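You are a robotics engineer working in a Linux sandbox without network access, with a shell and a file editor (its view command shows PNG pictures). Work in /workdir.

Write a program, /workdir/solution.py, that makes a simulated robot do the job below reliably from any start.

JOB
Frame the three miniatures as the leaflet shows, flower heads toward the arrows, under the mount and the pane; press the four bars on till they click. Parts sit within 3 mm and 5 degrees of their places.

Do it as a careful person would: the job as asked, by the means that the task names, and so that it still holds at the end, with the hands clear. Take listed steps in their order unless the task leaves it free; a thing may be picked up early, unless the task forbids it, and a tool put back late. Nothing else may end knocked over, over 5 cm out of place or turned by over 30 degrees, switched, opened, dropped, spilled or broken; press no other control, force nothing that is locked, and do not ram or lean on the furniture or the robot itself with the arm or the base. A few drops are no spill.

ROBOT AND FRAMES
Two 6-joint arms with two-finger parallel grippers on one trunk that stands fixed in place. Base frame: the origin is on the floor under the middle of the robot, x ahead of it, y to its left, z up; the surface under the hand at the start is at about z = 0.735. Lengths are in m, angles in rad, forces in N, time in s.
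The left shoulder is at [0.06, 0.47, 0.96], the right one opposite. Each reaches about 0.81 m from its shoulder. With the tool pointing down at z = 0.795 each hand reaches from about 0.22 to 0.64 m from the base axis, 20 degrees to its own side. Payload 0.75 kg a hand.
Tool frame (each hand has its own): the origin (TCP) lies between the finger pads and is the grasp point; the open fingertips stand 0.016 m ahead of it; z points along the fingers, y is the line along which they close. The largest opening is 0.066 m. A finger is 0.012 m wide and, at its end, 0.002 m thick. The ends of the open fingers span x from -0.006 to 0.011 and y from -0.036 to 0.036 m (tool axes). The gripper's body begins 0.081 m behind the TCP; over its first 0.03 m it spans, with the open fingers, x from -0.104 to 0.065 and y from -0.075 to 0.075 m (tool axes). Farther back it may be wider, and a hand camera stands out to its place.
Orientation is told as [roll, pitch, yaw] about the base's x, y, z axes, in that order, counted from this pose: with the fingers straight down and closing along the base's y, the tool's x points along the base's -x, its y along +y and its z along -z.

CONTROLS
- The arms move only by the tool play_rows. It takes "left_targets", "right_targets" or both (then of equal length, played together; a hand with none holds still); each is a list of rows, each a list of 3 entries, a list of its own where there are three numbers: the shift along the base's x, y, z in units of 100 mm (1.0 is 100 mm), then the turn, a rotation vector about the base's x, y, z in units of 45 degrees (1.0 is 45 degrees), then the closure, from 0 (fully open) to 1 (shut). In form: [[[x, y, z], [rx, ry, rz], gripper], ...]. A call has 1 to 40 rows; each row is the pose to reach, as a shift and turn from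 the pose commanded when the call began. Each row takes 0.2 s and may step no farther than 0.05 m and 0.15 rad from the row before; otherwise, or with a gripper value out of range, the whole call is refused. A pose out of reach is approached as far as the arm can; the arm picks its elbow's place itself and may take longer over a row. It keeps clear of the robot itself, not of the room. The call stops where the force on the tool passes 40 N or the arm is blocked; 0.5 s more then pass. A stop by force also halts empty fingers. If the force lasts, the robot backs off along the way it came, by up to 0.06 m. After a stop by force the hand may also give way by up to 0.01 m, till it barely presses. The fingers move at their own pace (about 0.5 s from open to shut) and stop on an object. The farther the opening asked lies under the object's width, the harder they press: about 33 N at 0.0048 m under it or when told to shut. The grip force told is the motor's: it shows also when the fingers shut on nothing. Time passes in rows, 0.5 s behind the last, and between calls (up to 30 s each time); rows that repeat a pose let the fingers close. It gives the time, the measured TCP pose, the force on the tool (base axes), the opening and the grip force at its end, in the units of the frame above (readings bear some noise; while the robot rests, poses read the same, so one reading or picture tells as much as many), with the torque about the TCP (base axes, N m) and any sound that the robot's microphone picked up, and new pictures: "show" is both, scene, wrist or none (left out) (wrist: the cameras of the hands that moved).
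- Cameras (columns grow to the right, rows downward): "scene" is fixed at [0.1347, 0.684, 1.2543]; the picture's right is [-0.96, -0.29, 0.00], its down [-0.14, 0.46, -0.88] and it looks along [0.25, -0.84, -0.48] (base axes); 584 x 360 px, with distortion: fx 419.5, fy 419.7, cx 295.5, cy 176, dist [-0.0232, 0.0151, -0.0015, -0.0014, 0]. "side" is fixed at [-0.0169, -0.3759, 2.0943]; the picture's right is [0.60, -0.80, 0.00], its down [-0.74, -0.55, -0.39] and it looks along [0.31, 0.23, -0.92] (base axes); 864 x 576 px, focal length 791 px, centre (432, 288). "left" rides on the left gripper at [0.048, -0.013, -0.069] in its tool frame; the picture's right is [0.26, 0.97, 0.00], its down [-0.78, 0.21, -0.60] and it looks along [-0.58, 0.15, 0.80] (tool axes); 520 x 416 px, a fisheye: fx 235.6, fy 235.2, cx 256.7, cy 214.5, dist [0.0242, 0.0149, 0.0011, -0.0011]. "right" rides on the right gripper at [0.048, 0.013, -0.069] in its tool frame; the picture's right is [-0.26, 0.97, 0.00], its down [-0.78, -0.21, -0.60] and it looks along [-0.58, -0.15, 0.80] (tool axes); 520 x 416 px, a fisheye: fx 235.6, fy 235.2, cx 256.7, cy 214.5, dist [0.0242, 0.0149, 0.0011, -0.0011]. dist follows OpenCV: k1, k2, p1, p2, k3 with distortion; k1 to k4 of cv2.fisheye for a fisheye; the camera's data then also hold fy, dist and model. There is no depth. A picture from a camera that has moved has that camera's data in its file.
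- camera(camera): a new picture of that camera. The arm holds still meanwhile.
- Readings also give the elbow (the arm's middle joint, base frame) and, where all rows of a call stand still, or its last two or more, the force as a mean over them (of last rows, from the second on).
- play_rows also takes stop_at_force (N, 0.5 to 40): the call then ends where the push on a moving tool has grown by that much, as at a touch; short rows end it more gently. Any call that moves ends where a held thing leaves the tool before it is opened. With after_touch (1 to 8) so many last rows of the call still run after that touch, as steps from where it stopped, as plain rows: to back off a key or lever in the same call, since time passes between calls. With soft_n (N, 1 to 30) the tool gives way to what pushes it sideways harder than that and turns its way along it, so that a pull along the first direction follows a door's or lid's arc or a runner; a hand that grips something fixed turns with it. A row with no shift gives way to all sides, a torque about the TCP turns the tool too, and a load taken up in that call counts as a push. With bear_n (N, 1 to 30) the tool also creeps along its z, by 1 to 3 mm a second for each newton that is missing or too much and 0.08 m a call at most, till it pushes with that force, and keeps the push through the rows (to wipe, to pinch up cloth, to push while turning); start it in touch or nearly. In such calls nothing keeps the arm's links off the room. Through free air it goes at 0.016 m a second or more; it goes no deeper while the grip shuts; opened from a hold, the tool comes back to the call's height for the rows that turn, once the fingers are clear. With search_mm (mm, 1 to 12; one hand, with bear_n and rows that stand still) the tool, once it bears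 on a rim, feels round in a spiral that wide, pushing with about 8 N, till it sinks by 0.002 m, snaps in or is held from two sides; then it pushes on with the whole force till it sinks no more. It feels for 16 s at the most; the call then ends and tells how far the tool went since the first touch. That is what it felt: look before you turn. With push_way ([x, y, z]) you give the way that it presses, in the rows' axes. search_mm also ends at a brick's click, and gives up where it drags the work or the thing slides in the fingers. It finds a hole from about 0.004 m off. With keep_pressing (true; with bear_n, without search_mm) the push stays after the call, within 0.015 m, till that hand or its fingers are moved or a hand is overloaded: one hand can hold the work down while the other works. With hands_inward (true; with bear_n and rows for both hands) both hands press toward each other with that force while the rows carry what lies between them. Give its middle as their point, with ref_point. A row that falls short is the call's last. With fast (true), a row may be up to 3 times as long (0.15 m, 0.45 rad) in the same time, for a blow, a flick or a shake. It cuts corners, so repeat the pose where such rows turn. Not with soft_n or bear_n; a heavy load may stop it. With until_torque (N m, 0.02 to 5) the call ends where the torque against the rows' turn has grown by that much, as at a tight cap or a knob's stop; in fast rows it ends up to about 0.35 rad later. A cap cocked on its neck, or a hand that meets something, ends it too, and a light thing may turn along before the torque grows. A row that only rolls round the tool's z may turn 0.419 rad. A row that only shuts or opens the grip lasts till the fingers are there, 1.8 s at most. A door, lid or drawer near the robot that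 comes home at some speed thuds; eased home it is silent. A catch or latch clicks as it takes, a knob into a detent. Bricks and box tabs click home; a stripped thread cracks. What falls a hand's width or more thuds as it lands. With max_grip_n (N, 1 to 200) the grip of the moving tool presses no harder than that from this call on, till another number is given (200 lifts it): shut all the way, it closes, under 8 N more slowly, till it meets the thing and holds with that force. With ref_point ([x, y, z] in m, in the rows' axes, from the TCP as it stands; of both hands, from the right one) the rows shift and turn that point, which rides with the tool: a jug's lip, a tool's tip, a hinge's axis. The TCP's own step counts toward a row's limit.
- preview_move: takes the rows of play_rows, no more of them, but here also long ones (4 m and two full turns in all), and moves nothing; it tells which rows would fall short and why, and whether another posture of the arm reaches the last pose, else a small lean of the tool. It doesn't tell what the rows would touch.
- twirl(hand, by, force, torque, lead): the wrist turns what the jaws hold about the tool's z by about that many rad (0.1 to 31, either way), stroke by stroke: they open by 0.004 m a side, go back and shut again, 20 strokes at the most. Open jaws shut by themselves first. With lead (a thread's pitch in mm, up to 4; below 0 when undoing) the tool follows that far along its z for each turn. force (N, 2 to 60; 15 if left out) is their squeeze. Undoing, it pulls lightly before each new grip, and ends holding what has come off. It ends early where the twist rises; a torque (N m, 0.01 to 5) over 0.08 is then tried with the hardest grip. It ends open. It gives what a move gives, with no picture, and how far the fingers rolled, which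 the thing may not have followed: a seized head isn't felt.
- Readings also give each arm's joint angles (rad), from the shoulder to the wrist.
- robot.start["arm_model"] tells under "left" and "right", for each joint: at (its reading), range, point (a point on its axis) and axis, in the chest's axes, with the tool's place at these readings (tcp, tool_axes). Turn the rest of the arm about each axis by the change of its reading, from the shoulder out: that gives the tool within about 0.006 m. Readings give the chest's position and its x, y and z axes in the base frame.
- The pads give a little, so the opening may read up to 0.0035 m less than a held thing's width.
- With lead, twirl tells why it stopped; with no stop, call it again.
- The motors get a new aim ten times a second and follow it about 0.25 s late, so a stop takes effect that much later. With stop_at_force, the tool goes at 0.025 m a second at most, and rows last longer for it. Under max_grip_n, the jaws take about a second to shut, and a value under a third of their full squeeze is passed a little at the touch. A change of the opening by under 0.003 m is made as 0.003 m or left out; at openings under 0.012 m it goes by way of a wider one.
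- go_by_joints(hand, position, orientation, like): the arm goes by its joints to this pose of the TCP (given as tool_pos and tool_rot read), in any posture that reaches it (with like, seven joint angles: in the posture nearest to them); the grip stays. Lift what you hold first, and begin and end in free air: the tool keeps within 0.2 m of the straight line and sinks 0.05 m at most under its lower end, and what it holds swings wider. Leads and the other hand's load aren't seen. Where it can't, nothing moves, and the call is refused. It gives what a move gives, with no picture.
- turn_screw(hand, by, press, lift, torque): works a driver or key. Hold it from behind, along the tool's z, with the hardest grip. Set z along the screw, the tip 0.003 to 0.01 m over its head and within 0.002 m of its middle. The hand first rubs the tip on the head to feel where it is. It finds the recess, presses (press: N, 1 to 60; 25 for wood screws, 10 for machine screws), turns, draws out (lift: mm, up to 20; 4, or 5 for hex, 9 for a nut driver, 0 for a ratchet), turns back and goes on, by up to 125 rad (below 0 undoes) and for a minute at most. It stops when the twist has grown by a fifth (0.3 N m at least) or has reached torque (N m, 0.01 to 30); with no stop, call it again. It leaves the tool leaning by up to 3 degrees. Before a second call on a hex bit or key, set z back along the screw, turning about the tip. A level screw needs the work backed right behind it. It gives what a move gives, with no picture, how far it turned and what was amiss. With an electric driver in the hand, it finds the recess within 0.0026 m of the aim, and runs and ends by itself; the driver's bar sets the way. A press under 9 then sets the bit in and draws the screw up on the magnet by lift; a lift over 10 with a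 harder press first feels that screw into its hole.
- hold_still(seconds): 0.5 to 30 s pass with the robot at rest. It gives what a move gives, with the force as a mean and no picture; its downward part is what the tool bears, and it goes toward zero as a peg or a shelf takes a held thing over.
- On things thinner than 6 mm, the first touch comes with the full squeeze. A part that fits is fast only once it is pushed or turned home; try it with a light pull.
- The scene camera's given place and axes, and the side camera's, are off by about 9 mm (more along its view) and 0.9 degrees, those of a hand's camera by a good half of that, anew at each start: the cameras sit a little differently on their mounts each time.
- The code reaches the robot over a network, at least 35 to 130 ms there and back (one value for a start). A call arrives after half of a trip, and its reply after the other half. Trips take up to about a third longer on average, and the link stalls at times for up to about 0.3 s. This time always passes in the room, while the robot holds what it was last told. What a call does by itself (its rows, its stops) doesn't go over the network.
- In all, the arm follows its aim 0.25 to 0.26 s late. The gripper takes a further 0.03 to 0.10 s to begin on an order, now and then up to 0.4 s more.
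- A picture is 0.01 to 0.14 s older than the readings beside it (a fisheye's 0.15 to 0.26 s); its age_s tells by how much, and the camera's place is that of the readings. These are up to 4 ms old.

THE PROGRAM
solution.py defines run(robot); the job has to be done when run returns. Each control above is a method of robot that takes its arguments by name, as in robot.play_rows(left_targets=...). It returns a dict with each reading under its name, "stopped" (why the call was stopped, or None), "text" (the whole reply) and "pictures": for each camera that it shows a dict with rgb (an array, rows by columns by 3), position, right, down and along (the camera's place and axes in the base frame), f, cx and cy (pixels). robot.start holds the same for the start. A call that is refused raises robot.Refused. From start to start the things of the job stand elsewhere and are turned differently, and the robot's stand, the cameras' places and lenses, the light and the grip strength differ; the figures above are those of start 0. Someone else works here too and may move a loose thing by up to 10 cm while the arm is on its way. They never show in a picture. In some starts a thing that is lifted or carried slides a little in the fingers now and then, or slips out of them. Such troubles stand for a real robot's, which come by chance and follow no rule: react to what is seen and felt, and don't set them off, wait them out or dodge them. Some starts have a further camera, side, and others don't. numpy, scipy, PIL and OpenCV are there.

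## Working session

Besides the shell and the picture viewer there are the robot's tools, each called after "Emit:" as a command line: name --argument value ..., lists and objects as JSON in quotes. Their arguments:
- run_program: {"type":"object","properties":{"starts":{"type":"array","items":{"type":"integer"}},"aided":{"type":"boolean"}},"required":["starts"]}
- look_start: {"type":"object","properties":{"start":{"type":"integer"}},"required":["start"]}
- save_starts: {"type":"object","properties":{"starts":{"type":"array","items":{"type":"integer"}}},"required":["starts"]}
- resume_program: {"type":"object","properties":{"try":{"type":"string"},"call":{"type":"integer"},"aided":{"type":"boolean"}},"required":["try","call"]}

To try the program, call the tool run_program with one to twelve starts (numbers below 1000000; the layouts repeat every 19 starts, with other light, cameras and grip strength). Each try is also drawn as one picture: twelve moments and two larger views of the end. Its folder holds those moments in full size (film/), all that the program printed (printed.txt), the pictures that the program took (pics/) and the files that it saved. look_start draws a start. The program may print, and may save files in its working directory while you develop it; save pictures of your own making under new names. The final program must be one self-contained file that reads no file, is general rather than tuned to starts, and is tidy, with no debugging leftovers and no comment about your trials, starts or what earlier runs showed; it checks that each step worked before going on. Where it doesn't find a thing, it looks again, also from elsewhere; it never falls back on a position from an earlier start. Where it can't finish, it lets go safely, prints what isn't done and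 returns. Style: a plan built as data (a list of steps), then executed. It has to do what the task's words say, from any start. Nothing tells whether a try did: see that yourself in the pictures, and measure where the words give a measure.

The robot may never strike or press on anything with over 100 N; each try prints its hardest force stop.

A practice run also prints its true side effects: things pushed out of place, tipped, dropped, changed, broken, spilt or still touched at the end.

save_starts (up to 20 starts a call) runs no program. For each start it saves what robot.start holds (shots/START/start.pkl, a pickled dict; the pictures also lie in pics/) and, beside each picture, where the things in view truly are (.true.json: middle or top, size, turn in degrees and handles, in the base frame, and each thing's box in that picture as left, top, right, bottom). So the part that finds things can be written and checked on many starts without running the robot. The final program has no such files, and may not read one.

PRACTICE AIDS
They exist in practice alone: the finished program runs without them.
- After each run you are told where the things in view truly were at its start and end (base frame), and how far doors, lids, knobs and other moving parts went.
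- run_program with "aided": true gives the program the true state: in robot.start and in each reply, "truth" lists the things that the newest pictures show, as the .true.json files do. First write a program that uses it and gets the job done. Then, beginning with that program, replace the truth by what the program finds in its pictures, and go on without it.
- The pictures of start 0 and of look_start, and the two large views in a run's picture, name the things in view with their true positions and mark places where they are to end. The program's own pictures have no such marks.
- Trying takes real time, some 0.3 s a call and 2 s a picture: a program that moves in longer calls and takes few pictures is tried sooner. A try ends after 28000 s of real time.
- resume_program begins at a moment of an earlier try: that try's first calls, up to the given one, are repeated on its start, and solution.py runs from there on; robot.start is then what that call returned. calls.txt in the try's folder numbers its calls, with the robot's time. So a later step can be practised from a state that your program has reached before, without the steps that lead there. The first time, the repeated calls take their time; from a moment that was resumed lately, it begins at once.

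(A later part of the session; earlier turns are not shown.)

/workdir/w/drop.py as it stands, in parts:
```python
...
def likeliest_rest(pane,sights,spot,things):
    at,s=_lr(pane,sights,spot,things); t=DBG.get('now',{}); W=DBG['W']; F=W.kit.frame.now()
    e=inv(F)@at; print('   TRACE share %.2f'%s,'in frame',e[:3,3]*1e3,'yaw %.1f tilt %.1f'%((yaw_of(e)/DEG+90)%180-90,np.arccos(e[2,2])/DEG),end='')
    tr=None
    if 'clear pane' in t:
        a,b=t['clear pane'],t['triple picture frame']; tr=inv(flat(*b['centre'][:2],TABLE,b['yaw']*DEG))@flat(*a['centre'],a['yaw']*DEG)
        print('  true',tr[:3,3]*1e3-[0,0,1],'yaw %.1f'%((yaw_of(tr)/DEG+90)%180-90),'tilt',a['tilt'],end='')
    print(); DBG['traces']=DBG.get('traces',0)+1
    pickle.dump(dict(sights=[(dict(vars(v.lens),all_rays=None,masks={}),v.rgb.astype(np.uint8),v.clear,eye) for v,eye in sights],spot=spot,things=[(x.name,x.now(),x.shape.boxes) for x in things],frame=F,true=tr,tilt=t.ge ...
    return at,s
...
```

Emit:
run_program --starts '[300,301,302,303,304,305,306,307,308,309,310,311]' --aided true

```text
start 300: the program ran to its end; ended at 753 s after 579 calls; force stops 0; side effects: none; picture: runs/041_start300/film.png
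truly, at the start (base frame, m): triple picture frame middle [0.405, 0.017, 0.751], turned -76.0 degrees; pink cosmos miniature middle [0.282, 0.234, 0.749], turned -93.0 degrees; purple agapanthus miniature middle [0.291, 0.394, 0.749], turned -93.0 degrees; yellow daisy miniature middle [0.287, 0.314, 0.749], turned -93.0 degrees; green window mount middle [0.372, 0.31, 0.75], turned -93.0 degrees; clear pane middle [0.462, 0.305, 0.75], turned -93.0 degrees; long frame bar middle [0.253, -0.257, 0.745], turned -74.0 degrees; long frame bar middle [0.425, -0.264, 0.747], turned -90.0 degrees; short frame bar middle [0.235, 0.038, 0.741], turned -165.0 degrees; short frame bar middle [0.502, -0.358, 0.747], turned -95.0 degrees; leaflet middle [0.609, -0.007, 0.882], turned -90.0 degrees; board for pictures middle [0.372, 0.31, 0.742], turned -93.0 degrees; board for frame bars middle [0.4, -0.264, 0.738], turned -90.0 degrees
truly, at the end (base frame, m): triple picture frame middle [0.408, 0.011, 0.751], turned -76.0 degrees; pink cosmos miniature middle [0.392, 0.07, 0.752], turned -76.0 degrees; purple agapanthus miniature middle [0.407, 0.012, 0.752], turned -76.0 degrees; yellow daisy miniature middle [0.422, -0.046, 0.752], turned -76.0 degrees; green window mount middle [0.408, 0.012, 0.756], turned 104.0 degrees; clear pane middle [0.407, 0.012, 0.758], turned 104.0 degrees; long frame bar middle [0.253, -0.257, 0.745], turned -74.0 degrees; long frame bar middle [0.425, -0.264, 0.747], turned -90.0 degrees; short frame bar middle [0.235, 0.038, 0.741], turned -165.0 degrees; short frame bar middle [0.502, -0.358, 0.747], turned -95.0 degrees; board for pictures middle [0.372, 0.31, 0.742], turned -93.0 degrees; board for frame bars middle [0.4, -0.264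, 0.738], turned -90.0 degrees
forced drop: purple miniature
lay the purple miniature in: the purple miniature slipped out of the left hand
forced drop: yellow miniature
lay the yellow miniature in: the yellow miniature slipped out of the left hand
forced drop: mount
lay the mount in: the mount slipped out of the left hand
lay the mount in: the mount was not caught by the jaws
forced drop: pane
lay the pane in: the pane slipped out of the left hand
forced drop: pane
lay the pane in: the pane slipped out of the left hand
forced drop: pane
lay the pane in: the pane slipped out of the left hand
Done.
robot time 753 real 1462 cpu 203 looks 176

start 301: the program ran to its end; ended at 991 s after 708 calls; force stops 0; side effects: none; picture: runs/041_start301/film.png
truly, at the start (base frame, m): triple picture frame middle [0.588, -0.03, 0.751], turned -89.0 degrees; pink cosmos miniature middle [0.457, 0.164, 0.749], turned -88.0 degrees; purple agapanthus miniature middle [0.453, 0.324, 0.749], turned -88.0 degrees; yellow daisy miniature middle [0.455, 0.244, 0.749], turned -88.0 degrees; green window mount middle [0.54, 0.246, 0.75], turned -88.0 degrees; clear pane middle [0.63, 0.249, 0.75], turned -88.0 degrees; long frame bar middle [0.421, -0.139, 0.744], turned 79.0 degrees; long frame bar middle [0.575, -0.32, 0.747], turned -90.0 degrees; short frame bar middle [0.389, -0.287, 0.741], turned 78.0 degrees; short frame bar middle [0.39, -0.375, 0.741], turned -118.0 degrees; board for pictures middle [0.54, 0.246, 0.742], turned -88.0 degrees; board for frame bars middle [0.55, -0.32, 0.738], turned -90.0 degrees
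truly, at the end (base frame, m): triple picture frame middle [0.507, -0.03, 0.751], turned -89.0 degrees; pink cosmos miniature middle [0.506, 0.03, 0.752], turned -89.0 degrees; purple agapanthus miniature middle [0.507, -0.03, 0.752], turned -89.0 degrees; yellow daisy miniature middle [0.509, -0.089, 0.752], turned -89.0 degrees; green window mount middle [0.507, -0.029, 0.756], turned -89.0 degrees; clear pane middle [0.506, -0.03, 0.758], turned -89.0 degrees; long frame bar middle [0.421, -0.139, 0.744], turned 79.0 degrees; long frame bar middle [0.575, -0.32, 0.747], turned -90.0 degrees; short frame bar middle [0.389, -0.287, 0.741], turned 78.0 degrees; short frame bar middle [0.39, -0.375, 0.741], turned -118.0 degrees; board for frame bars middle [0.55, -0.32, 0.738], turned -90.0 degrees; board for pictures middle [0.54, 0.246, 0.742], turned -88.0 degrees
forced drop: pink miniature
lay the pink miniature in: the pink miniature slipped out of the left hand
lay the pink miniature in: the pink miniature lies otherwise than it seemed from afar
forced drop: purple miniature
lay the purple miniature in: the purple miniature slipped out of the left hand
forced drop: yellow miniature
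lay the yellow miniature in: the yellow miniature slipped out of the right hand
forced drop: mount
lay the mount in: the mount slipped out of the left hand
forced drop: pane
lay the pane in: the pane slipped out of the left hand
forced drop: pane
lay the pane in: the pane slipped out of the left hand
forced drop: pane
lay the pane in: the pane slipped out of the left hand
lay the pane in: the pane cannot be got at where it seemed to lie
lay the pane in: the pane cannot be got at where it seemed to lie
lay the pane in: the pane cannot be got at where it seemed to lie
free what cannot be taken up: the pane was drawn aside
lay the pane in: the pane lies otherwise than it seemed from afar
Done.
robot time 991 real 1698 cpu 258 looks 214

start 302: the program ran to its end; ended at 784 s after 615 calls; force stops 0; side effects: none; picture: runs/041_start302/film.png
truly, at the start (base frame, m): triple picture frame middle [0.434, -0.127, 0.751], turned -98.0 degrees; pink cosmos miniature middle [0.317, 0.076, 0.749], turned -86.0 degrees; purple agapanthus miniature middle [0.306, 0.236, 0.749], turned -86.0 degrees; yellow daisy miniature middle [0.312, 0.156, 0.749], turned -86.0 degrees; green window mount middle [0.396, 0.161, 0.75], turned -86.0 degrees; clear pane middle [0.486, 0.167, 0.75], turned -86.0 degrees; long frame bar middle [0.484, -0.416, 0.747], turned -93.0 degrees; long frame bar middle [0.424, -0.412, 0.747], turned -93.0 degrees; short frame bar middle [0.594, -0.455, 0.741], turned -163.0 degrees; short frame bar middle [0.289, -0.09, 0.741], turned 135.0 degrees; board for frame bars middle [0.4, -0.411, 0.738], turned -93.0 degrees; leaflet middle [0.614, -0.131, 0.882], turned -89.0 degrees; board for pictures middle [0.396, 0.161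, 0.742], turned -86.0 degrees; leaflet middle [0.624, -0.365, 1.417], turned -90.0 degrees
truly, at the end (base frame, m): triple picture frame middle [0.434, -0.129, 0.751], turned -98.0 degrees; pink cosmos miniature middle [0.433, -0.129, 0.752], turned -98.0 degrees; purple agapanthus miniature middle [0.426, -0.188, 0.752], turned -98.0 degrees; yellow daisy miniature middle [0.442, -0.069, 0.752], turned -98.0 degrees; green window mount middle [0.433, -0.129, 0.756], turned -98.0 degrees; clear pane middle [0.433, -0.129, 0.758], turned -98.0 degrees; long frame bar middle [0.484, -0.416, 0.747], turned -93.0 degrees; long frame bar middle [0.424, -0.412, 0.747], turned -93.0 degrees; short frame bar middle [0.594, -0.455, 0.741], turned -163.0 degrees; short frame bar middle [0.289, -0.09, 0.741], turned 135.0 degrees; board for frame bars middle [0.4, -0.411, 0.738], turned -93.0 degrees; board for pictures middle [0.396, 0.161, 0.742], turned -86.0 degrees
forced drop: pink miniature
lay the pink miniature in: the pink miniature slipped out of the right hand
lay the pink miniature in: the pink miniature lies otherwise than it seemed from afar
forced drop: purple miniature
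lay the purple miniature in: the purple miniature slipped out of the right hand
forced drop: pane
lay the pane in: the pane slipped out of the left hand
forced drop: pane
lay the pane in: the pane slipped out of the right hand
lay the pane in: the pane lies otherwise than it seemed from afar
lay the pane in: the pane lies otherwise than it seemed from afar
lay the pane in: the pane lies otherwise than it seemed from afar
lay the pane in: the pane lies otherwise than it seemed from afar
forced drop: pane
lay the pane in: the pane slipped out of the right hand
Done.
robot time 784 real 1395 cpu 177 looks 186

start 303: the program ran to its end; ended at 562 s after 406 calls; force stops 0; side effects: none; picture: runs/041_start303/film.png
truly, at the start (base frame, m): triple picture frame middle [0.484, 0.025, 0.751], turned -88.0 degrees; pink cosmos miniature middle [0.334, 0.225, 0.749], turned -91.0 degrees; purple agapanthus miniature middle [0.338, 0.385, 0.749], turned -91.0 degrees; yellow daisy miniature middle [0.336, 0.305, 0.749], turned -91.0 degrees; green window mount middle [0.421, 0.303, 0.75], turned -91.0 degrees; clear pane middle [0.511, 0.301, 0.75], turned -91.0 degrees; long frame bar middle [0.577, -0.309, 0.747], turned -53.0 degrees; long frame bar middle [0.462, -0.248, 0.747], turned -89.0 degrees; short frame bar middle [0.341, 0.051, 0.741], turned 168.0 degrees; short frame bar middle [0.397, -0.349, 0.747], turned 85.0 degrees; board for pictures middle [0.421, 0.303, 0.742], turned -91.0 degrees; board for frame bars middle [0.437, -0.249, 0.738], turned -89.0 degrees; leaflet middle [0.662, 0.019, 0.882], turned -91.0 degrees
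truly, at the end (base frame, m): triple picture frame middle [0.482, 0.027, 0.751], turned -88.0 degrees; pink cosmos miniature middle [0.481, 0.087, 0.752], turned -88.0 degrees; purple agapanthus miniature middle [0.482, 0.028, 0.752], turned -88.0 degrees; yellow daisy miniature middle [0.484, -0.033, 0.752], turned -88.0 degrees; green window mount middle [0.482, 0.028, 0.756], turned -88.0 degrees; clear pane middle [0.481, 0.028, 0.758], turned -88.0 degrees; long frame bar middle [0.577, -0.309, 0.747], turned -53.0 degrees; long frame bar middle [0.462, -0.248, 0.747], turned -89.0 degrees; short frame bar middle [0.341, 0.051, 0.741], turned 168.0 degrees; short frame bar middle [0.397, -0.349, 0.747], turned 85.0 degrees; board for pictures middle [0.421, 0.303, 0.742], turned -91.0 degrees; board for frame bars middle [0.437, -0.249, 0.738], turned -89.0 degrees
forced drop: pane
lay the pane in: the pane slipped out of the left hand
forced drop: pane
lay the pane in: the pane slipped out of the left hand
Done.
robot time 562 real 1180 cpu 161 looks 118

start 304: the program ran to its end; ended at 887 s after 699 calls; force stops 0; side effects: none; picture: runs/041_start304/film.png
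truly, at the start (base frame, m): triple picture frame middle [0.453, -0.128, 0.751], turned -82.0 degrees; pink cosmos miniature middle [0.368, 0.078, 0.749], turned -83.0 degrees; purple agapanthus miniature middle [0.348, 0.237, 0.749], turned -83.0 degrees; yellow daisy miniature middle [0.358, 0.157, 0.749], turned -83.0 degrees; green window mount middle [0.442, 0.168, 0.75], turned -83.0 degrees; clear pane middle [0.532, 0.18, 0.75], turned -83.0 degrees; long frame bar middle [0.557, -0.261, 0.746], turned -92.0 degrees; long frame bar middle [0.454, -0.428, 0.747], turned -97.0 degrees; short frame bar middle [0.684, -0.451, 0.741], turned -102.0 degrees; short frame bar middle [0.338, -0.13, 0.741], turned 25.0 degrees; board for pictures middle [0.442, 0.168, 0.742], turned -83.0 degrees; board for frame bars middle [0.429, -0.425, 0.738], turned -97.0 degrees; leaflet middle [0.672, -0.135, 0.882], turned -90.0 degrees
truly, at the end (base frame, m): triple picture frame middle [0.453, -0.128, 0.751], turned -82.0 degrees; pink cosmos miniature middle [0.445, -0.069, 0.752], turned -82.0 degrees; purple agapanthus miniature middle [0.453, -0.128, 0.752], turned -82.0 degrees; yellow daisy miniature middle [0.462, -0.188, 0.752], turned -82.0 degrees; green window mount middle [0.453, -0.128, 0.756], turned -82.0 degrees; clear pane middle [0.452, -0.129, 0.758], turned -82.0 degrees; long frame bar middle [0.557, -0.261, 0.746], turned -92.0 degrees; long frame bar middle [0.454, -0.428, 0.747], turned -97.0 degrees; short frame bar middle [0.684, -0.451, 0.741], turned -102.0 degrees; short frame bar middle [0.338, -0.13, 0.741], turned 25.0 degrees; board for frame bars middle [0.429, -0.425, 0.738], turned -97.0 degrees; board for pictures middle [0.442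, 0.168, 0.742], turned -83.0 degrees
forced drop: yellow miniature
lay the yellow miniature in: the yellow miniature slipped out of the right hand
lay the yellow miniature in: the yellow miniature is not where it was
lay the yellow miniature in: the yellow miniature is not where it was
lay the yellow miniature in: the yellow miniature is not where it was
free what cannot be taken up: the yellow miniature was drawn aside
forced drop: mount
lay the mount in: the mount slipped out of the left hand
forced drop: pane
lay the pane in: the pane slipped out of the left hand
forced drop: pane
lay the pane in: the pane slipped out of the right hand
lay the pane in: the pane moved as the fingers came down
forced drop: pane
lay the pane in: the pane slipped out of the right hand
Done.
robot time 887 real 1543 cpu 211 looks 213

start 305: the program ran to its end; ended at 2218 s after 1176 calls; force stops 0; side effects: none; picture: runs/041_start305/film.png
truly, at the start (base frame, m): triple picture frame middle [0.404, -0.031, 0.751], turned -85.0 degrees; pink cosmos miniature middle [0.327, 0.172, 0.749], turned -83.0 degrees; purple agapanthus miniature middle [0.309, 0.331, 0.749], turned -83.0 degrees; yellow daisy miniature middle [0.318, 0.252, 0.749], turned -83.0 degrees; green window mount middle [0.402, 0.262, 0.75], turned -83.0 degrees; clear pane middle [0.492, 0.272, 0.75], turned -83.0 degrees; long frame bar middle [0.496, -0.154, 0.746], turned 89.0 degrees; long frame bar middle [0.4, -0.317, 0.747], turned -96.0 degrees; short frame bar middle [0.293, -0.298, 0.747], turned 72.0 degrees; short frame bar middle [0.277, -0.182, 0.747], turned -142.0 degrees; board for pictures middle [0.402, 0.262, 0.742], turned -83.0 degrees; leaflet middle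 [0.622, -0.035, 0.882], turned -90.0 degrees; board for frame bars middle [0.375, -0.315, 0.738], turned -96.0 degrees
truly, at the end (base frame, m): triple picture frame middle [0.367, -0.047, 0.751], turned -69.0 degrees; pink cosmos miniature middle [0.346, 0.01, 0.752], turned -69.0 degrees; purple agapanthus miniature middle [0.367, -0.046, 0.752], turned -69.0 degrees; yellow daisy miniature middle [0.389, -0.102, 0.752], turned -69.0 degrees; green window mount middle [0.367, -0.046, 0.756], turned -69.0 degrees; clear pane middle [0.434, 0.027, 0.736], turned -72.0 degrees; long frame bar middle [0.503, -0.155, 0.746], turned 77.0 degrees; long frame bar middle [0.4, -0.317, 0.747], turned -96.0 degrees; short frame bar middle [0.293, -0.298, 0.747], turned 72.0 degrees; short frame bar middle [0.277, -0.182, 0.747], turned -142.0 degrees; board for frame bars middle [0.375, -0.315, 0.738], turned -96.0 degrees; board for pictures middle [0.402, 0.264, 0.742], turned -83.0 degrees
forced drop: pink miniature
lay the pink miniature in: the pink miniature slipped out of the left hand
forced drop: mount
lay the mount in: the mount slipped out of the left hand
forced drop: pane
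lay the pane in: the pane slipped out of the left hand
forced drop: pane
lay the pane in: the pane slipped out of the left hand
lay the pane in: the left hand stopped: it could not reach its goal
lay the pane in: the pane cannot be got at where it seemed to lie
lay the pane in: the pane cannot be got at where it seemed to lie
free what cannot be taken up: the pane was drawn aside
lay the pane in: the pane was not caught by the jaws
feel that the pane lies flat: the pane is not in the frame
lay the pane in: the pane is not where it was
lay the pane in: the pane was not caught by the jaws
free what cannot be taken up: the pane was drawn aside
lay the pane in: the pane lies otherwise than it seemed from afar
lay the pane in: the pane is not where it was
lay the pane in: the pane lies otherwise than it seemed from afar
free what cannot be taken up: the pane was drawn aside
lay the pane in: the pane was not caught by the jaws
find the parts: not found: pane
lay the pane in: the pane lies otherwise than it seemed from afar
lay the pane in: the pane was not caught by the jaws
free what cannot be taken up: the pane was drawn aside
find the parts: not found: pane
lay the pane in: the pane is not where it was
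lay the pane in: the pane lies otherwise than it seemed from afar
lay the pane in: the pane was not caught by the jaws
find the parts: not found: pane
Not done: find the parts; lay the pane in; feel that the pane lies flat
robot time 2218 real 2907 cpu 724 looks 339

start 306: the program ran to its end; ended at 1358 s after 667 calls; force stops 0; side effects: none; picture: runs/041_start306/film.png
truly, at the start (base frame, m): triple picture frame middle [0.416, -0.122, 0.751], turned -86.0 degrees; pink cosmos miniature middle [0.306, 0.08, 0.749], turned -89.0 degrees; purple agapanthus miniature middle [0.302, 0.24, 0.749], turned -89.0 degrees; yellow daisy miniature middle [0.304, 0.16, 0.749], turned -89.0 degrees; green window mount middle [0.389, 0.162, 0.75], turned -89.0 degrees; clear pane middle [0.479, 0.164, 0.75], turned -89.0 degrees; long frame bar middle [0.553, -0.5, 0.746], turned -129.0 degrees; long frame bar middle [0.425, -0.438, 0.747], turned -93.0 degrees; short frame bar middle [0.289, -0.076, 0.741], turned -170.0 degrees; short frame bar middle [0.323, -0.3, 0.747], turned 102.0 degrees; leaflet middle [0.616, -0.132, 0.882], turned -91.0 degrees; board for frame bars middle [0.4, -0.437, 0.738], turned -93.0 degrees; board for pictures middle [0.389, 0.162, 0.742], turned -89.0 degrees; leaflet middle [0.624, -0.365, 1.417], turned -90.0 degrees
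truly, at the end (base frame, m): triple picture frame middle [0.415, -0.122, 0.751], turned -86.0 degrees; pink cosmos miniature middle [0.41, -0.062, 0.752], turned -86.0 degrees; purple agapanthus miniature middle [0.414, -0.122, 0.752], turned -86.0 degrees; yellow daisy miniature middle [0.418, -0.182, 0.752], turned -86.0 degrees; green window mount middle [0.425, 0.042, 0.759], turned -87.0 degrees; clear pane middle [0.479, 0.164, 0.75], turned -89.0 degrees; long frame bar middle [0.553, -0.5, 0.746], turned -129.0 degrees; long frame bar middle [0.425, -0.438, 0.747], turned -93.0 degrees; short frame bar middle [0.289, -0.076, 0.741], turned -170.0 degrees; short frame bar middle [0.323, -0.3, 0.747], turned 102.0 degrees; board for frame bars middle [0.4, -0.437, 0.738], turned -93.0 degrees; board for pictures middle [0.389, 0.162, 0.742], turned -89.0 degrees
forced drop: pink miniature
lay the pink miniature in: the pink miniature slipped out of the right hand
lay the pink miniature in: the pink miniature lies otherwise than it seemed from afar
forced drop: mount
lay the mount in: the mount slipped out of the left hand
find the parts: not found: mount
find the parts: not found: mount
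find the parts: not found: mount
Not done: find the parts; lay the mount in; lay the pane in; feel that the pane lies flat
robot time 1358 real 2182 cpu 604 looks 214

start 307: the program ran to its end; ended at 884 s after 747 calls; force stops 0; side effects: none; picture: runs/041_start307/film.png
truly, at the start (base frame, m): triple picture frame middle [0.52, -0.135, 0.751], turned -90.0 degrees; pink cosmos miniature middle [0.403, 0.057, 0.749], turned -86.0 degrees; purple agapanthus miniature middle [0.392, 0.217, 0.749], turned -86.0 degrees; yellow daisy miniature middle [0.397, 0.137, 0.749], turned -86.0 degrees; green window mount middle [0.482, 0.143, 0.75], turned -86.0 degrees; clear pane middle [0.572, 0.149, 0.75], turned -86.0 degrees; long frame bar middle [0.573, -0.42, 0.747], turned -89.0 degrees; long frame bar middle [0.513, -0.42, 0.747], turned -89.0 degrees; short frame bar middle [0.613, -0.191, 0.741], turned 80.0 degrees; short frame bar middle [0.408, -0.098, 0.741], turned 149.0 degrees; board for pictures middle [0.482, 0.143, 0.742], turned -86.0 degrees; board for frame bars middle [0.489, -0.421, 0.738], turned -89.0 degrees; leaflet middle [0.722, -0.135, 0.882], turned -90.0 degrees
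truly, at the end (base frame, m): triple picture frame middle [0.52, -0.134, 0.751], turned -90.0 degrees; pink cosmos miniature middle [0.521, -0.074, 0.752], turned -90.0 degrees; purple agapanthus miniature middle [0.52, -0.134, 0.752], turned -90.0 degrees; yellow daisy miniature middle [0.52, -0.195, 0.752], turned -90.0 degrees; green window mount middle [0.52, -0.135, 0.756], turned 90.0 degrees; clear pane middle [0.521, -0.135, 0.758], turned -90.0 degrees; long frame bar middle [0.573, -0.42, 0.747], turned -89.0 degrees; long frame bar middle [0.513, -0.42, 0.747], turned -89.0 degrees; short frame bar middle [0.613, -0.191, 0.741], turned 80.0 degrees; short frame bar middle [0.407, -0.1, 0.741], turned 150.0 degrees; board for frame bars middle [0.489, -0.421, 0.738], turned -89.0 degrees
forced drop: pink miniature
lay the pink miniature in: the pink miniature slipped out of the right hand
forced drop: purple miniature
lay the purple miniature in: the purple miniature slipped out of the right hand
forced drop: yellow miniature
lay the yellow miniature in: the yellow miniature slipped out of the right hand
forced drop: mount
lay the mount in: the mount slipped out of the right hand
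forced drop: pane
lay the pane in: the pane slipped out of the right hand
forced drop: pane
lay the pane in: the pane slipped out of the right hand
Done.
robot time 884 real 1476 cpu 178 looks 215

start 308: the program ran to its end; ended at 878 s after 590 calls; force stops 0; side effects: none; picture: runs/041_start308/film.png
truly, at the start (base frame, m): triple picture frame middle [0.496, -0.025, 0.751], turned -92.0 degrees; pink cosmos miniature middle [0.37, 0.168, 0.749], turned -87.0 degrees; purple agapanthus miniature middle [0.362, 0.328, 0.749], turned -87.0 degrees; yellow daisy miniature middle [0.366, 0.248, 0.749], turned -87.0 degrees; green window mount middle [0.451, 0.252, 0.75], turned -87.0 degrees; clear pane middle [0.541, 0.257, 0.75], turned -87.0 degrees; long frame bar middle [0.543, -0.378, 0.747], turned -93.0 degrees; long frame bar middle [0.477, -0.33, 0.747], turned -87.0 degrees; short frame bar middle [0.33, -0.137, 0.741], turned 35.0 degrees; short frame bar middle [0.395, -0.092, 0.741], turned 141.0 degrees; board for frame bars middle [0.452, -0.331, 0.738], turned -87.0 degrees; leaflet middle [0.666, -0.045, 0.882], turned -88.0 degrees; board for pictures middle [0.451, 0.252, 0.742], turned -87.0 degrees
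truly, at the end (base frame, m): triple picture frame middle [0.495, -0.025, 0.751], turned -91.0 degrees; pink cosmos miniature middle [0.496, -0.024, 0.752], turned -91.0 degrees; purple agapanthus miniature middle [0.494, -0.084, 0.752], turned -91.0 degrees; yellow daisy miniature middle [0.496, 0.036, 0.752], turned -91.0 degrees; green window mount middle [0.495, -0.024, 0.756], turned -92.0 degrees; clear pane middle [0.495, -0.025, 0.758], turned -92.0 degrees; long frame bar middle [0.543, -0.378, 0.747], turned -93.0 degrees; long frame bar middle [0.477, -0.33, 0.747], turned -87.0 degrees; short frame bar middle [0.33, -0.137, 0.741], turned 35.0 degrees; short frame bar middle [0.395, -0.092, 0.741], turned 141.0 degrees; board for frame bars middle [0.452, -0.331, 0.738], turned -87.0 degrees; board for pictures middle [0.451, 0.252, 0.742], turned -87.0 degrees
forced drop: mount
lay the mount in: the mount slipped out of the left hand
forced drop: pane
lay the pane in: the pane slipped out of the left hand
lay the pane in: the pane cannot be got at where it seemed to lie
lay the pane in: the pane cannot be got at where it seemed to lie
lay the pane in: the pane cannot be got at where it seemed to lie
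lay the pane in: the pane cannot be got at where it seemed to lie
lay the pane in: the pane cannot be got at where it seemed to lie
lay the pane in: the pane cannot be got at where it seemed to lie
free what cannot be taken up: the pane was drawn aside
forced drop: pane
lay the pane in: the pane slipped out of the right hand
Done.
robot time 878 real 1555 cpu 242 looks 176

start 309: the program ran to its end; ended at 1089 s after 691 calls; force stops 0; side effects: none; picture: runs/041_start309/film.png
truly, at the start (base frame, m): triple picture frame middle [0.412, -0.073, 0.751], turned -91.0 degrees; pink cosmos miniature middle [0.31, 0.134, 0.749], turned -94.0 degrees; purple agapanthus miniature middle [0.322, 0.293, 0.749], turned -94.0 degrees; yellow daisy miniature middle [0.316, 0.214, 0.749], turned -94.0 degrees; green window mount middle [0.401, 0.207, 0.75], turned -94.0 degrees; clear pane middle [0.491, 0.2, 0.75], turned -94.0 degrees; long frame bar middle [0.244, -0.378, 0.741], turned 89.0 degrees; long frame bar middle [0.425, -0.37, 0.747], turned -90.0 degrees; short frame bar middle [0.532, -0.37, 0.745], turned -172.0 degrees; short frame bar middle [0.364, -0.287, 0.747], turned -81.0 degrees; leaflet middle [0.615, -0.081, 0.882], turned -89.0 degrees; board for frame bars middle [0.4, -0.37, 0.738], turned -90.0 degrees; board for pictures middle [0.401, 0.207, 0.742], turned -94.0 degrees
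truly, at the end (base frame, m): triple picture frame middle [0.406, -0.093, 0.751], turned -89.0 degrees; pink cosmos miniature middle [0.408, -0.153, 0.752], turned -89.0 degrees; purple agapanthus miniature middle [0.406, -0.094, 0.752], turned -89.0 degrees; yellow daisy miniature middle [0.405, -0.033, 0.752], turned -89.0 degrees; green window mount middle [0.406, -0.094, 0.756], turned -89.0 degrees; clear pane middle [0.405, -0.093, 0.758], turned -89.0 degrees; long frame bar middle [0.244, -0.378, 0.741], turned 89.0 degrees; long frame bar middle [0.425, -0.37, 0.747], turned -90.0 degrees; short frame bar middle [0.532, -0.37, 0.745], turned -172.0 degrees; short frame bar middle [0.364, -0.287, 0.747], turned -81.0 degrees; board for frame bars middle [0.4, -0.37, 0.738], turned -90.0 degrees; board for pictures middle [0.404, 0.207, 0.742], turned -95.0 degrees
forced drop: pink miniature
lay the pink miniature in: the pink miniature slipped out of the right hand
forced drop: yellow miniature
lay the yellow miniature in: the yellow miniature slipped out of the left hand
lay the yellow miniature in: the yellow miniature is not where it was
lay the yellow miniature in: the yellow miniature is not where it was
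lay the yellow miniature in: the yellow miniature is not where it was
free what cannot be taken up: the yellow miniature was drawn aside
lay the yellow miniature in: the left hand stopped: it could not reach its goal
lay the yellow miniature in: the yellow miniature is not where it was
forced drop: mount
lay the mount in: the mount slipped out of the left hand
forced drop: pane
lay the pane in: the pane slipped out of the left hand
forced drop: pane
lay the pane in: the pane slipped out of the right hand
Done.
robot time 1089 real 1857 cpu 354 looks 212

start 310: the program ran to its end; ended at 1135 s after 863 calls; force stops 0; side effects: none; picture: runs/041_start310/film.png
truly, at the start (base frame, m): triple picture frame middle [0.501, -0.076, 0.751], turned -96.0 degrees; pink cosmos miniature middle [0.428, 0.127, 0.749], turned -86.0 degrees; purple agapanthus miniature middle [0.416, 0.287, 0.749], turned -86.0 degrees; yellow daisy miniature middle [0.422, 0.207, 0.749], turned -86.0 degrees; green window mount middle [0.507, 0.213, 0.75], turned -86.0 degrees; clear pane middle [0.597, 0.22, 0.75], turned -86.0 degrees; long frame bar middle [0.604, -0.431, 0.747], turned -127.0 degrees; long frame bar middle [0.508, -0.378, 0.747], turned -92.0 degrees; short frame bar middle [0.403, -0.395, 0.747], turned -131.0 degrees; short frame bar middle [0.604, -0.156, 0.741], turned 101.0 degrees; board for frame bars middle [0.484, -0.377, 0.738], turned -92.0 degrees; leaflet middle [0.722, -0.085, 0.882], turned -90.0 degrees; board for pictures middle [0.507, 0.213, 0.742], turned -86.0 degrees
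truly, at the end (base frame, m): triple picture frame middle [0.5, -0.076, 0.751], turned -95.0 degrees; pink cosmos miniature middle [0.506, -0.015, 0.752], turned -95.0 degrees; purple agapanthus miniature middle [0.5, -0.075, 0.752], turned -95.0 degrees; yellow daisy miniature middle [0.495, -0.136, 0.752], turned -95.0 degrees; green window mount middle [0.5, -0.075, 0.756], turned -95.0 degrees; clear pane middle [0.499, -0.076, 0.758], turned -95.0 degrees; long frame bar middle [0.604, -0.431, 0.747], turned -127.0 degrees; long frame bar middle [0.508, -0.378, 0.747], turned -92.0 degrees; short frame bar middle [0.403, -0.395, 0.747], turned -131.0 degrees; short frame bar middle [0.604, -0.156, 0.741], turned 101.0 degrees; board for frame bars middle [0.484, -0.377, 0.738], turned -92.0 degrees; board for pictures middle [0.505, 0.213, 0.742], turned -86.0 degrees
forced drop: purple miniature
lay the purple miniature in: the purple miniature slipped out of the right hand
lay the yellow miniature in: the yellow miniature slipped out of the left hand
forced drop: mount
lay the mount in: the mount slipped out of the left hand
forced drop: pane
lay the pane in: the pane slipped out of the left hand
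forced drop: pane
lay the pane in: the pane slipped out of the left hand
lay the pane in: the pane is not where it was
forced drop: pane
lay the pane in: the pane slipped out of the left hand
lay the pane in: the pane is not where it was
lay the pane in: the pane was not caught by the jaws
lay the pane in: the pane slipped out of the left hand
lay the pane in: the pane is not where it was
Done.
robot time 1134 real 1871 cpu 296 looks 277

start 311: the program ran to its end; ended at 726 s after 514 calls; force stops 0; side effects: none; picture: runs/041_start311/film.png
truly, at the start (base frame, m): triple picture frame middle [0.473, 0.077, 0.751], turned -95.0 degrees; pink cosmos miniature middle [0.38, 0.283, 0.749], turned -85.0 degrees; purple agapanthus miniature middle [0.366, 0.443, 0.749], turned -85.0 degrees; yellow daisy miniature middle [0.373, 0.363, 0.749], turned -85.0 degrees; green window mount middle [0.458, 0.37, 0.75], turned -85.0 degrees; clear pane middle [0.547, 0.378, 0.75], turned -85.0 degrees; long frame bar middle [0.617, -0.18, 0.746], turned -179.0 degrees; long frame bar middle [0.475, -0.22, 0.747], turned -90.0 degrees; short frame bar middle [0.307, -0.222, 0.745], turned 113.0 degrees; short frame bar middle [0.324, 0.022, 0.741], turned 156.0 degrees; board for pictures middle [0.458, 0.37, 0.742], turned -85.0 degrees; board for frame bars middle [0.45, -0.22, 0.738], turned -90.0 degrees; leaflet middle [0.672, 0.065, 0.882], turned -90.0 degrees
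truly, at the end (base frame, m): triple picture frame middle [0.473, 0.077, 0.751], turned -95.0 degrees; pink cosmos miniature middle [0.479, 0.137, 0.752], turned -95.0 degrees; purple agapanthus miniature middle [0.472, 0.077, 0.752], turned -95.0 degrees; yellow daisy miniature middle [0.467, 0.018, 0.752], turned -95.0 degrees; green window mount middle [0.472, 0.077, 0.756], turned 85.0 degrees; clear pane middle [0.473, 0.077, 0.758], turned -95.0 degrees; long frame bar middle [0.617, -0.18, 0.746], turned -179.0 degrees; long frame bar middle [0.475, -0.22, 0.747], turned -90.0 degrees; short frame bar middle [0.307, -0.222, 0.745], turned 113.0 degrees; short frame bar middle [0.324, 0.022, 0.741], turned 156.0 degrees; board for pictures middle [0.457, 0.37, 0.742], turned -85.0 degrees; board for frame bars middle [0.45, -0.22, 0.738], turned -90.0 degrees
forced drop: purple miniature
lay the purple miniature in: the purple miniature slipped out of the left hand
lay the purple miniature in: the purple miniature lies otherwise than it seemed from afar
forced drop: mount
lay the mount in: the mount slipped out of the left hand
forced drop: pane
lay the pane in: the pane slipped out of the left hand
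forced drop: pane
lay the pane in: the pane slipped out of the left hand
forced drop: pane
lay the pane in: the pane slipped out of the left hand
Done.
robot time 726 real 1456 cpu 240 looks 171
```

```bash
cd /workdir; export OMP_NUM_THREADS=1 OPENBLAS_NUM_THREADS=1; for s in 300 301 302 303 304 305 306 307 308 309 310 311; do grep -h "TRACE" runs/041_start$s/log.txt | sed "s/   TRACE share/$s/; s/in frame//; s/  */ /g"; done
```

```text
300 0.41 [-134.5 0.4 17.9] yaw 86.6 tilt 22.5 true [-135.3 -1.3 17. ] yaw 87.0 tilt 21
300 0.39 [-128.1 3.7 18.5] yaw 81.1 tilt 24.3 true [-130.2 2.6 18. ] yaw 81.0 tilt 28
300 0.51 [-47.5 70. 18.9] yaw -31.0 tilt 14.0 true [-47.8 68.6 19. ] yaw -31.0 tilt 15
301 0.63 [-191.3 106.7 10.6] yaw 1.0 tilt 5.7 true [-190.2 107.3 12. ] yaw 1.0 tilt 6
301 0.50 [-138.8 84.6 6.9] yaw 0.9 tilt 4.5 true [-137.5 84.4 8. ] yaw 1.0 tilt 5
301 0.26 [-59.4 71.7 16.3] yaw 4.4 tilt 23.9 true [-59.7 75.1 14. ] yaw 5.0 tilt 22
301 0.45 [-59. 73.9 14.4] yaw 4.9 tilt 21.1 true [-59.7 75.1 14. ] yaw 5.0 tilt 22
301 0.46 [-59.6 73.7 14.6] yaw 5.0 tilt 21.0 true [-59.7 75.1 14. ] yaw 5.0 tilt 22
301 0.45 [-58.9 73.6 14.6] yaw 5.0 tilt 21.0 true [-59.7 75.1 14. ] yaw 5.0 tilt 22
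301 0.35 [-84.1 79.4 3.1] yaw 0.5 tilt 2.2 true [-58.6 78. 3. ] yaw 0.0 tilt 2
302 0.42 [-173.4 28.5 22.5] yaw 5.7 tilt 7.5 true [-172.9 30.2 23. ] yaw 5.0 tilt 7
302 0.30 [-105.5 -37.2 27.2] yaw -0.4 tilt 13.8 true [-83.8 -36. 31. ] yaw 4.0 tilt 5
302 0.24 [-54.6 -20.1 29. ] yaw 3.9 tilt 4.8 true [-54.6 -20.8 29. ] yaw 3.0 tilt 3
303 0.57 [-92.9 29.5 31. ] yaw -1.2 tilt 0.0 true [-93. 29.3 31. ] yaw -1.0 tilt 0
303 0.30 [-38.5 13.3 28.6] yaw 0.6 tilt 2.8 true [-37.6 12.3 29. ] yaw -1.0 tilt 3
304 0.59 [-141.9 88.5 6.3] yaw -0.4 tilt 4.1 true [-140.2 87.4 7. ] yaw 0.0 tilt 4
304 0.35 [-117.4 -7.7 27.9] yaw -1.9 tilt 13.5 true [-116.9 -5.8 28. ] yaw 0.0 tilt 13
304 0.40 [-116.8 -7.4 27.6] yaw -1.4 tilt 12.8 true [-116.9 -5.8 28. ] yaw 0.0 tilt 13
304 0.22 [-19.6 3.6 28. ] yaw 0.5 tilt 4.1 true [-19.9 1.8 28. ] yaw 1.0 tilt 4
305 0.65 [-197.2 101.3 9.8] yaw 0.8 tilt 6.2 true [-197. 100.6 11. ] yaw 1.0 tilt 6
305 0.24 [-58.5 49.4 25.4] yaw 0.3 tilt 27.0 true [-56.3 56.1 19. ] yaw 3.0 tilt 33
305 0.36 [-57.9 52.2 24.6] yaw -0.6 tilt 30.4 true [-56.3 56.1 19. ] yaw 3.0 tilt 33
305 0.35 [-56.8 52.7 24.7] yaw -0.4 tilt 30.3 true [-56.3 56.1 19. ] yaw 3.0 tilt 33
305 0.17 [-66. 44.2 28.2] yaw 7.5 tilt 16.0 true [-49.4 80. 0. ] yaw -1.0 tilt 0
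305 0.16 [-65.4 44. 28.8] yaw 6.6 tilt 16.4 true [-49.4 80. 0. ] yaw -1.0 tilt 0
305 0.17 [-108.7 78.6 4.2] yaw 0.5 tilt 2.5 true [-49.4 80. 0. ] yaw -1.0 tilt 0
305 0.25 [-78.2 79.2 3.1] yaw -0.2 tilt 2.1 true [-49.4 80. 0. ] yaw -1.0 tilt 0
305 0.34 [-52.9 83.2 9.6] yaw 1.1 tilt 2.5 true [-45.4 106.2 0. ] yaw -3.0 tilt 0
305 0.22 [-56.4 74.4 18.3] yaw 1.2 tilt 16.6 true [-47.2 97.4 0. ] yaw -3.0 tilt 0
305 0.22 [-58.6 74.1 18.4] yaw 1.2 tilt 16.6 true [-47.2 97.4 0. ] yaw -3.0 tilt 0
305 0.17 [-58. 62.2 22.1] yaw 2.4 tilt 21.8 true [-50.6 83.7 0. ] yaw -3.0 tilt 0
305 0.14 [-32.1 63.9 22. ] yaw 0.8 tilt 25.2 true [-50.6 83.7 0. ] yaw -3.0 tilt 0
305 0.17 [-59. 61.9 22.1] yaw 2.3 tilt 21.9 true [-50.6 83.7 0. ] yaw -3.0 tilt 0
305 0.18 [-57.9 64.7 21.9] yaw 4.1 tilt 21.9 true [-48.1 88.2 0. ] yaw -1.0 tilt 0
305 0.14 [-60.5 57.1 24.1] yaw 6.5 tilt 25.2 true [-45.1 89.1 0. ] yaw -3.0 tilt 0
305 0.17 [-61.6 56.9 24.1] yaw 5.3 tilt 25.1 true [-45.1 89.1 0. ] yaw -3.0 tilt 0
305 0.16 [-59.1 56.8 24.1] yaw 5.3 tilt 25.1 true [-45.1 89.1 0. ] yaw -3.0 tilt 0
305 0.15 [-56.2 58.1 24.5] yaw 4.7 tilt 25.2 true [-45.1 89.1 0. ] yaw -3.0 tilt 0
307 0.32 [-157. -76. 7.8] yaw -6.5 tilt 5.0 true [-157. -75. 9.] yaw -7.0 tilt 5
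307 0.31 [-33.5 -10.9 28.3] yaw 0.3 tilt 2.8 true [-33. -11. 29.] yaw -1.0 tilt 3
308 0.22 [-95.6 40.5 28.4] yaw 5.3 tilt 14.0 true [-91.6 36.4 30. ] yaw 1.0 tilt 13
308 0.44 [-93.3 36.1 29.5] yaw 1.7 tilt 13.4 true [-91.6 36.4 30. ] yaw 1.0 tilt 13
308 0.46 [-94.1 35.9 29.6] yaw 1.0 tilt 13.4 true [-91.6 36.4 30. ] yaw 1.0 tilt 13
308 0.45 [-93.8 35.8 29.4] yaw 0.8 tilt 13.4 true [-91.6 36.4 30. ] yaw 1.0 tilt 13
308 0.45 [-94.3 35.5 29.7] yaw 0.3 tilt 14.3 true [-91.6 36.4 30. ] yaw 1.0 tilt 13
308 0.31 [-111.5 35.1 26.6] yaw 1.7 tilt 12.8 true [-91.6 36.4 30. ] yaw 1.0 tilt 13
308 0.32 [-112.6 34.9 26.4] yaw 1.1 tilt 12.3 true [-91.6 36.4 30. ] yaw 1.0 tilt 13
308 0.50 [-54.4 26.3 29.3] yaw 0.5 tilt 3.4 true [-54.5 27.1 29. ] yaw 0.0 tilt 3
308 0.29 [-25.2 13.8 28. ] yaw -0.5 tilt 2.8 true [-24.3 14.6 28. ] yaw 0.0 tilt 3
309 0.26 [-88.8 14.3 30.9] yaw -3.9 tilt 5.0 true [-88.8 14.6 31. ] yaw -4.0 tilt 5
309 0.21 [-42.5 8.4 28.7] yaw -1.2 tilt 2.7 true [-43.8 9.8 29. ] yaw -1.0 tilt 3
310 0.49 [-185.7 58.9 18.5] yaw 9.5 tilt 5.3 true [-185. 61.1 19. ] yaw 8.0 tilt 5
310 0.43 [-227.6 -55.7 12.1] yaw 8.1 tilt 3.2 true [-229.1 -55.2 13. ] yaw 8.0 tilt 3
310 0.45 [-227.8 -55.6 12.1] yaw 8.2 tilt 3.2 true [-229.1 -55.2 13. ] yaw 8.0 tilt 3
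310 0.49 [-228.7 -49.3 11. ] yaw 6.6 tilt 10.4 true [-230.6 -49.3 12. ] yaw 7.0 tilt 11
310 0.49 [-229.8 -50.4 10.8] yaw 7.0 tilt 10.4 true [-230.6 -49.3 12. ] yaw 7.0 tilt 11
310 0.48 [-230.1 -53.4 10.4] yaw 7.8 tilt 9.5 true [-230.3 -52.3 11. ] yaw 9.0 tilt 10
310 0.56 [-229.3 -47.3 10.9] yaw 10.5 tilt 10.4 true [-230.8 -47.3 12. ] yaw 9.0 tilt 12
310 0.57 [-229.4 -47.8 10.9] yaw 10.3 tilt 10.4 true [-230.8 -47.3 12. ] yaw 9.0 tilt 12
311 0.58 [-223.7 54. 11.1] yaw 9.2 tilt 6.2 true [-221.6 54.9 12. ] yaw 8.0 tilt 6
311 0.43 [-99.9 36. 28.6] yaw 4.9 tilt 13.8 true [-98.6 36.5 29. ] yaw 6.0 tilt 13
311 0.46 [-53.1 22.4 29. ] yaw 2.4 tilt 3.5 true [-52.2 22.5 29. ] yaw 2.0 tilt 3
```

```bash
cd /workdir; n=$(grep -n "DROP pane" runs/041_start305/log.txt | sed -n 2p | cut -d: -f1); tail -n +$n runs/041_start305/log.txt | head -90 | cut -c1-190
```

```text
#### DROP pane row 7 of 11 35 mm before the end
lay the pane in: the pane slipped out of the left hand
   TRUTH clear pane [455.  31. 755.] -82.0 33
 L105 t=436 c318 n0 frame:208/0.99
 L106 t=448 c323 n0 frame:164/0.89 flong!:59/0.30
 L107 t=450 c327 n0 frame:160/0.86 flong!:68/0.30
 L108 t=452 c329 n0 frame:192/0.88 flong!:60/0.34
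 L109 t=454 c331 n0 frame:185/0.90
   TRACE share 0.24 in frame [-58.5  49.4  25.4] yaw 0.3 tilt 27.0  true [-56.3  56.1  19. ] yaw 3.0 tilt 33
== pick pane left grip [-10.2   0.   13. ] lean 25 roll 0 on table from [450.9  29.2 761. ] to [450.9  29.2 761. ]
 L110 t=475 c336 n0 frame:231/0.98 pane:60/0.97(7.7mm,3.8d)
     tool [-4.8 -2.  81.4] [-0.6 -2.8 -2.9] w 65.6
 L111 t=477 c338 n0 frame:220/0.98 pane:98/1.00(3.2mm,5.0d)
     tool [-2.   2.9 25.4] [-2.8 -4.1  0.8] w 65.6
   >> c339 left hand out of reach, approached as far as the arm can: row 2 (row 2: joint 2 at its end (1 is at the shoulder); short by 0.004 m and 0.017 rad)
lay the pane in: the left hand stopped: it could not reach its goal
lay the pane in: the pane cannot be got at where it seemed to lie
 L112 t=485 c343 n0 frame:139/0.95(1.2mm,0.1d) flong!:62/0.39
 L113 t=486 c345 n0 frame:95/1.00 flong!:63/0.36
 L114 t=496 c348 n0 frame:153/0.97 flong!:69/0.32
 L115 t=498 c350 n0 frame:205/0.93 flong!:63/0.30
 L116 t=508 c353 n0 frame:218/0.99 flong!:72/0.38
   TRACE share 0.36 in frame [-57.9  52.2  24.6] yaw -0.6 tilt 30.4  true [-56.3  56.1  19. ] yaw 3.0 tilt 33
lay the pane in: the pane cannot be got at where it seemed to lie
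 L117 t=520 c355 n0 frame:147/0.94(1.2mm,0.2d) flong!:65/0.42
 L118 t=522 c357 n0 frame:94/0.99 flong!:62/0.36
 L119 t=533 c362 n0 frame:151/0.96 flong!:59/0.28
 L120 t=535 c364 n0 frame:213/0.92 flong!:70/0.33
 L121 t=546 c369 n0 frame:216/0.99 flong!:74/0.40
   TRACE share 0.35 in frame [-56.8  52.7  24.7] yaw -0.4 tilt 30.3  true [-56.3  56.1  19. ] yaw 3.0 tilt 33
== rake pane [452.6  28.3 760.3]
 L122 t=562 c373 n0 frame:192/0.91 pane:53/1.00(4.9mm,3.1d)
   [455.2  24.7 784. ] [-9.3 10.3  3. ]
   [457.1  22.8 781.1] [-0.4  2.3  3.2]
   [455.3  24.5 775.8] [ 3.9 -2.1  3.3]
   [455.4  25.1 769.2] [-12.4  11.4   2.4]
   [458.1  22.5 766.2] [ 1.  -0.6  4.6]
   [456.4  22.8 762.7] [-6.4  8.   2.8]
   [457.8  22.8 761.9] [-6.   7.3  5.6]
   [457.7  23.  761.2] [-10.2  11.3   4. ]
   [458.5  22.3 761. ] [ 4.6 -3.8  5.2]
   [457.6  23.4 760.7] [ 6.  -3.9  6.4]
   [452.1  24.3 762.2] [ 13.3 -12.1  -3.9]
   [447.   24.6 764. ] [ 14.3 -12.7  -2.5]
   [442.2  24.8 765.3] [ 15.1 -12.4  -3.1]
   [441.   25.3 765.5] [ 15.7 -12.1   7.2]
   [429.9  25.4 766.4] [ 13.1 -12.6  -1.6]
   [429.9  25.6 766.2] [11.  -7.5  9.1]
   [422.   25.2 767.3] [ 11.8 -11.6  -2.8]
   [422.   25.6 807. ] [-2.3  1.8 -6.7]
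free what cannot be taken up: the pane was drawn aside
   TRUTH triple picture frame [385. -34. 751.] -78.0 0
   TRUTH pink cosmos miniature [372.  24. 752.] -78.0 0
   TRUTH purple agapanthus miniature [386. -34. 752.] -78.0 0
   TRUTH yellow daisy miniature [398. -92. 752.] -78.0 0
   TRUTH green window mount [385. -34. 756.] -78.0 0
   TRUTH clear pane [453.  31. 736.] -79.0 0
 L123 t=592 c398 n3 frame!:27/0.18 flong!:40/0.27
 L124 t=594 c400 n0 frame!:15/0.17 flong!:44/0.26
 L125 t=604 c403 n0 frame!:15/0.10 flong!:38/0.18
 L126 t=605 c405 n0 frame!:42/0.19 flong!:43/0.20
 L127 t=616 c408 n0 frame!:47/0.21 flong!:56/0.30
   TRACE share 0.17 in frame [-66.   44.2  28.2] yaw 7.5 tilt 16.0  true [-49.4  80.    0. ] yaw -1.0 tilt 0
== pick pane left grip [-7.2  0.  13. ] lean 25 roll 0 on table from [442.8  35.8 763.8] to [442.8  35.8 763.8]
 L128 t=630 c412 n0 frame!:39/0.16 pane!:0/0.00x0.10
     tool [ 0.4 -1.3 75.5] [-0.3  0.1 -0.2] w 66.0
 L129 t=633 c414 n0 frame!:31/0.14 pane!:2/0.02x0.14
     tool [ 0.2 -0.8 25.6] [-0.2  0.1 -0.1] w 66.0
   ~ -0.8 0.2 -0.3 L130 t=635 c417 n1 frame!:25/0.12 pane!:0/0.00
     tool [-0.   0.5  7.4] [ 0.1 -0.   0. ] w 66.0
   ~ -1.0 -0.2 0.1 L131 t=638 c421 n1 frame!:25/0.12 pane!:0/0.01
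     tool [-0.1  0.7  0. ] [-0.   0.   0.1] w 66.0
 L132 t=638 c422 n0 frame!:25/0.12 pane!:0/0.01
     tool [-0.1  0.7 -0. ] [-0.1  0.   0.1] w 66.0
lay the pane in: the pane was not caught by the jaws
 L133 t=647 c428 n0 frame!:37/0.24(1.2mm,0.2d) flong!:41/0.27
 L134 t=649 c430 n0 frame!:21/0.20 flong!:41/0.24
 L135 t=659 c433 n0 frame!:21/0.14 flong!:40/0.19
 L136 t=660 c435 n0 frame!:44/0.18 flong!:43/0.22
 L137 t=671 c438 n0 frame!:44/0.21 flong!:52/0.30
   TRACE share 0.16 in frame [-65.4  44.   28.8] yaw 6.6 tilt 16.4  true [-49.4  80.    0. ] yaw -1.0 tilt 0
== touch frame [ 30. -40.  25.] right lean 15
 L138 t=693 c443 n0 frameW:178/0.90(18.9mm,7.1d) flong!:49/0.16 pane!:0/0.00
 L139 t=696 c447 n0 frame:154/1.00 flong!:49/0.24 pane!:0/0.00
   tips [ 26.4 -36.4  26. ] z 25.91 F [-5.3, -8.2, 8.6]
== touch frame [-30.  40.  25.] right lean 15
 L140 t=704 c455 n6 frame:130/0.95 flong!:32/0.14 pane!:0/0.00
 L141 t=706 c457 n0 frame:119/0.98 flong!:33/0.14 pane!:0/0.00
   tips [-34.6  44.   26.7] z 26.73 F [8.8, 10.5, 2.7]
== touch frame [ 0.  0. 24.] right lean 15
```

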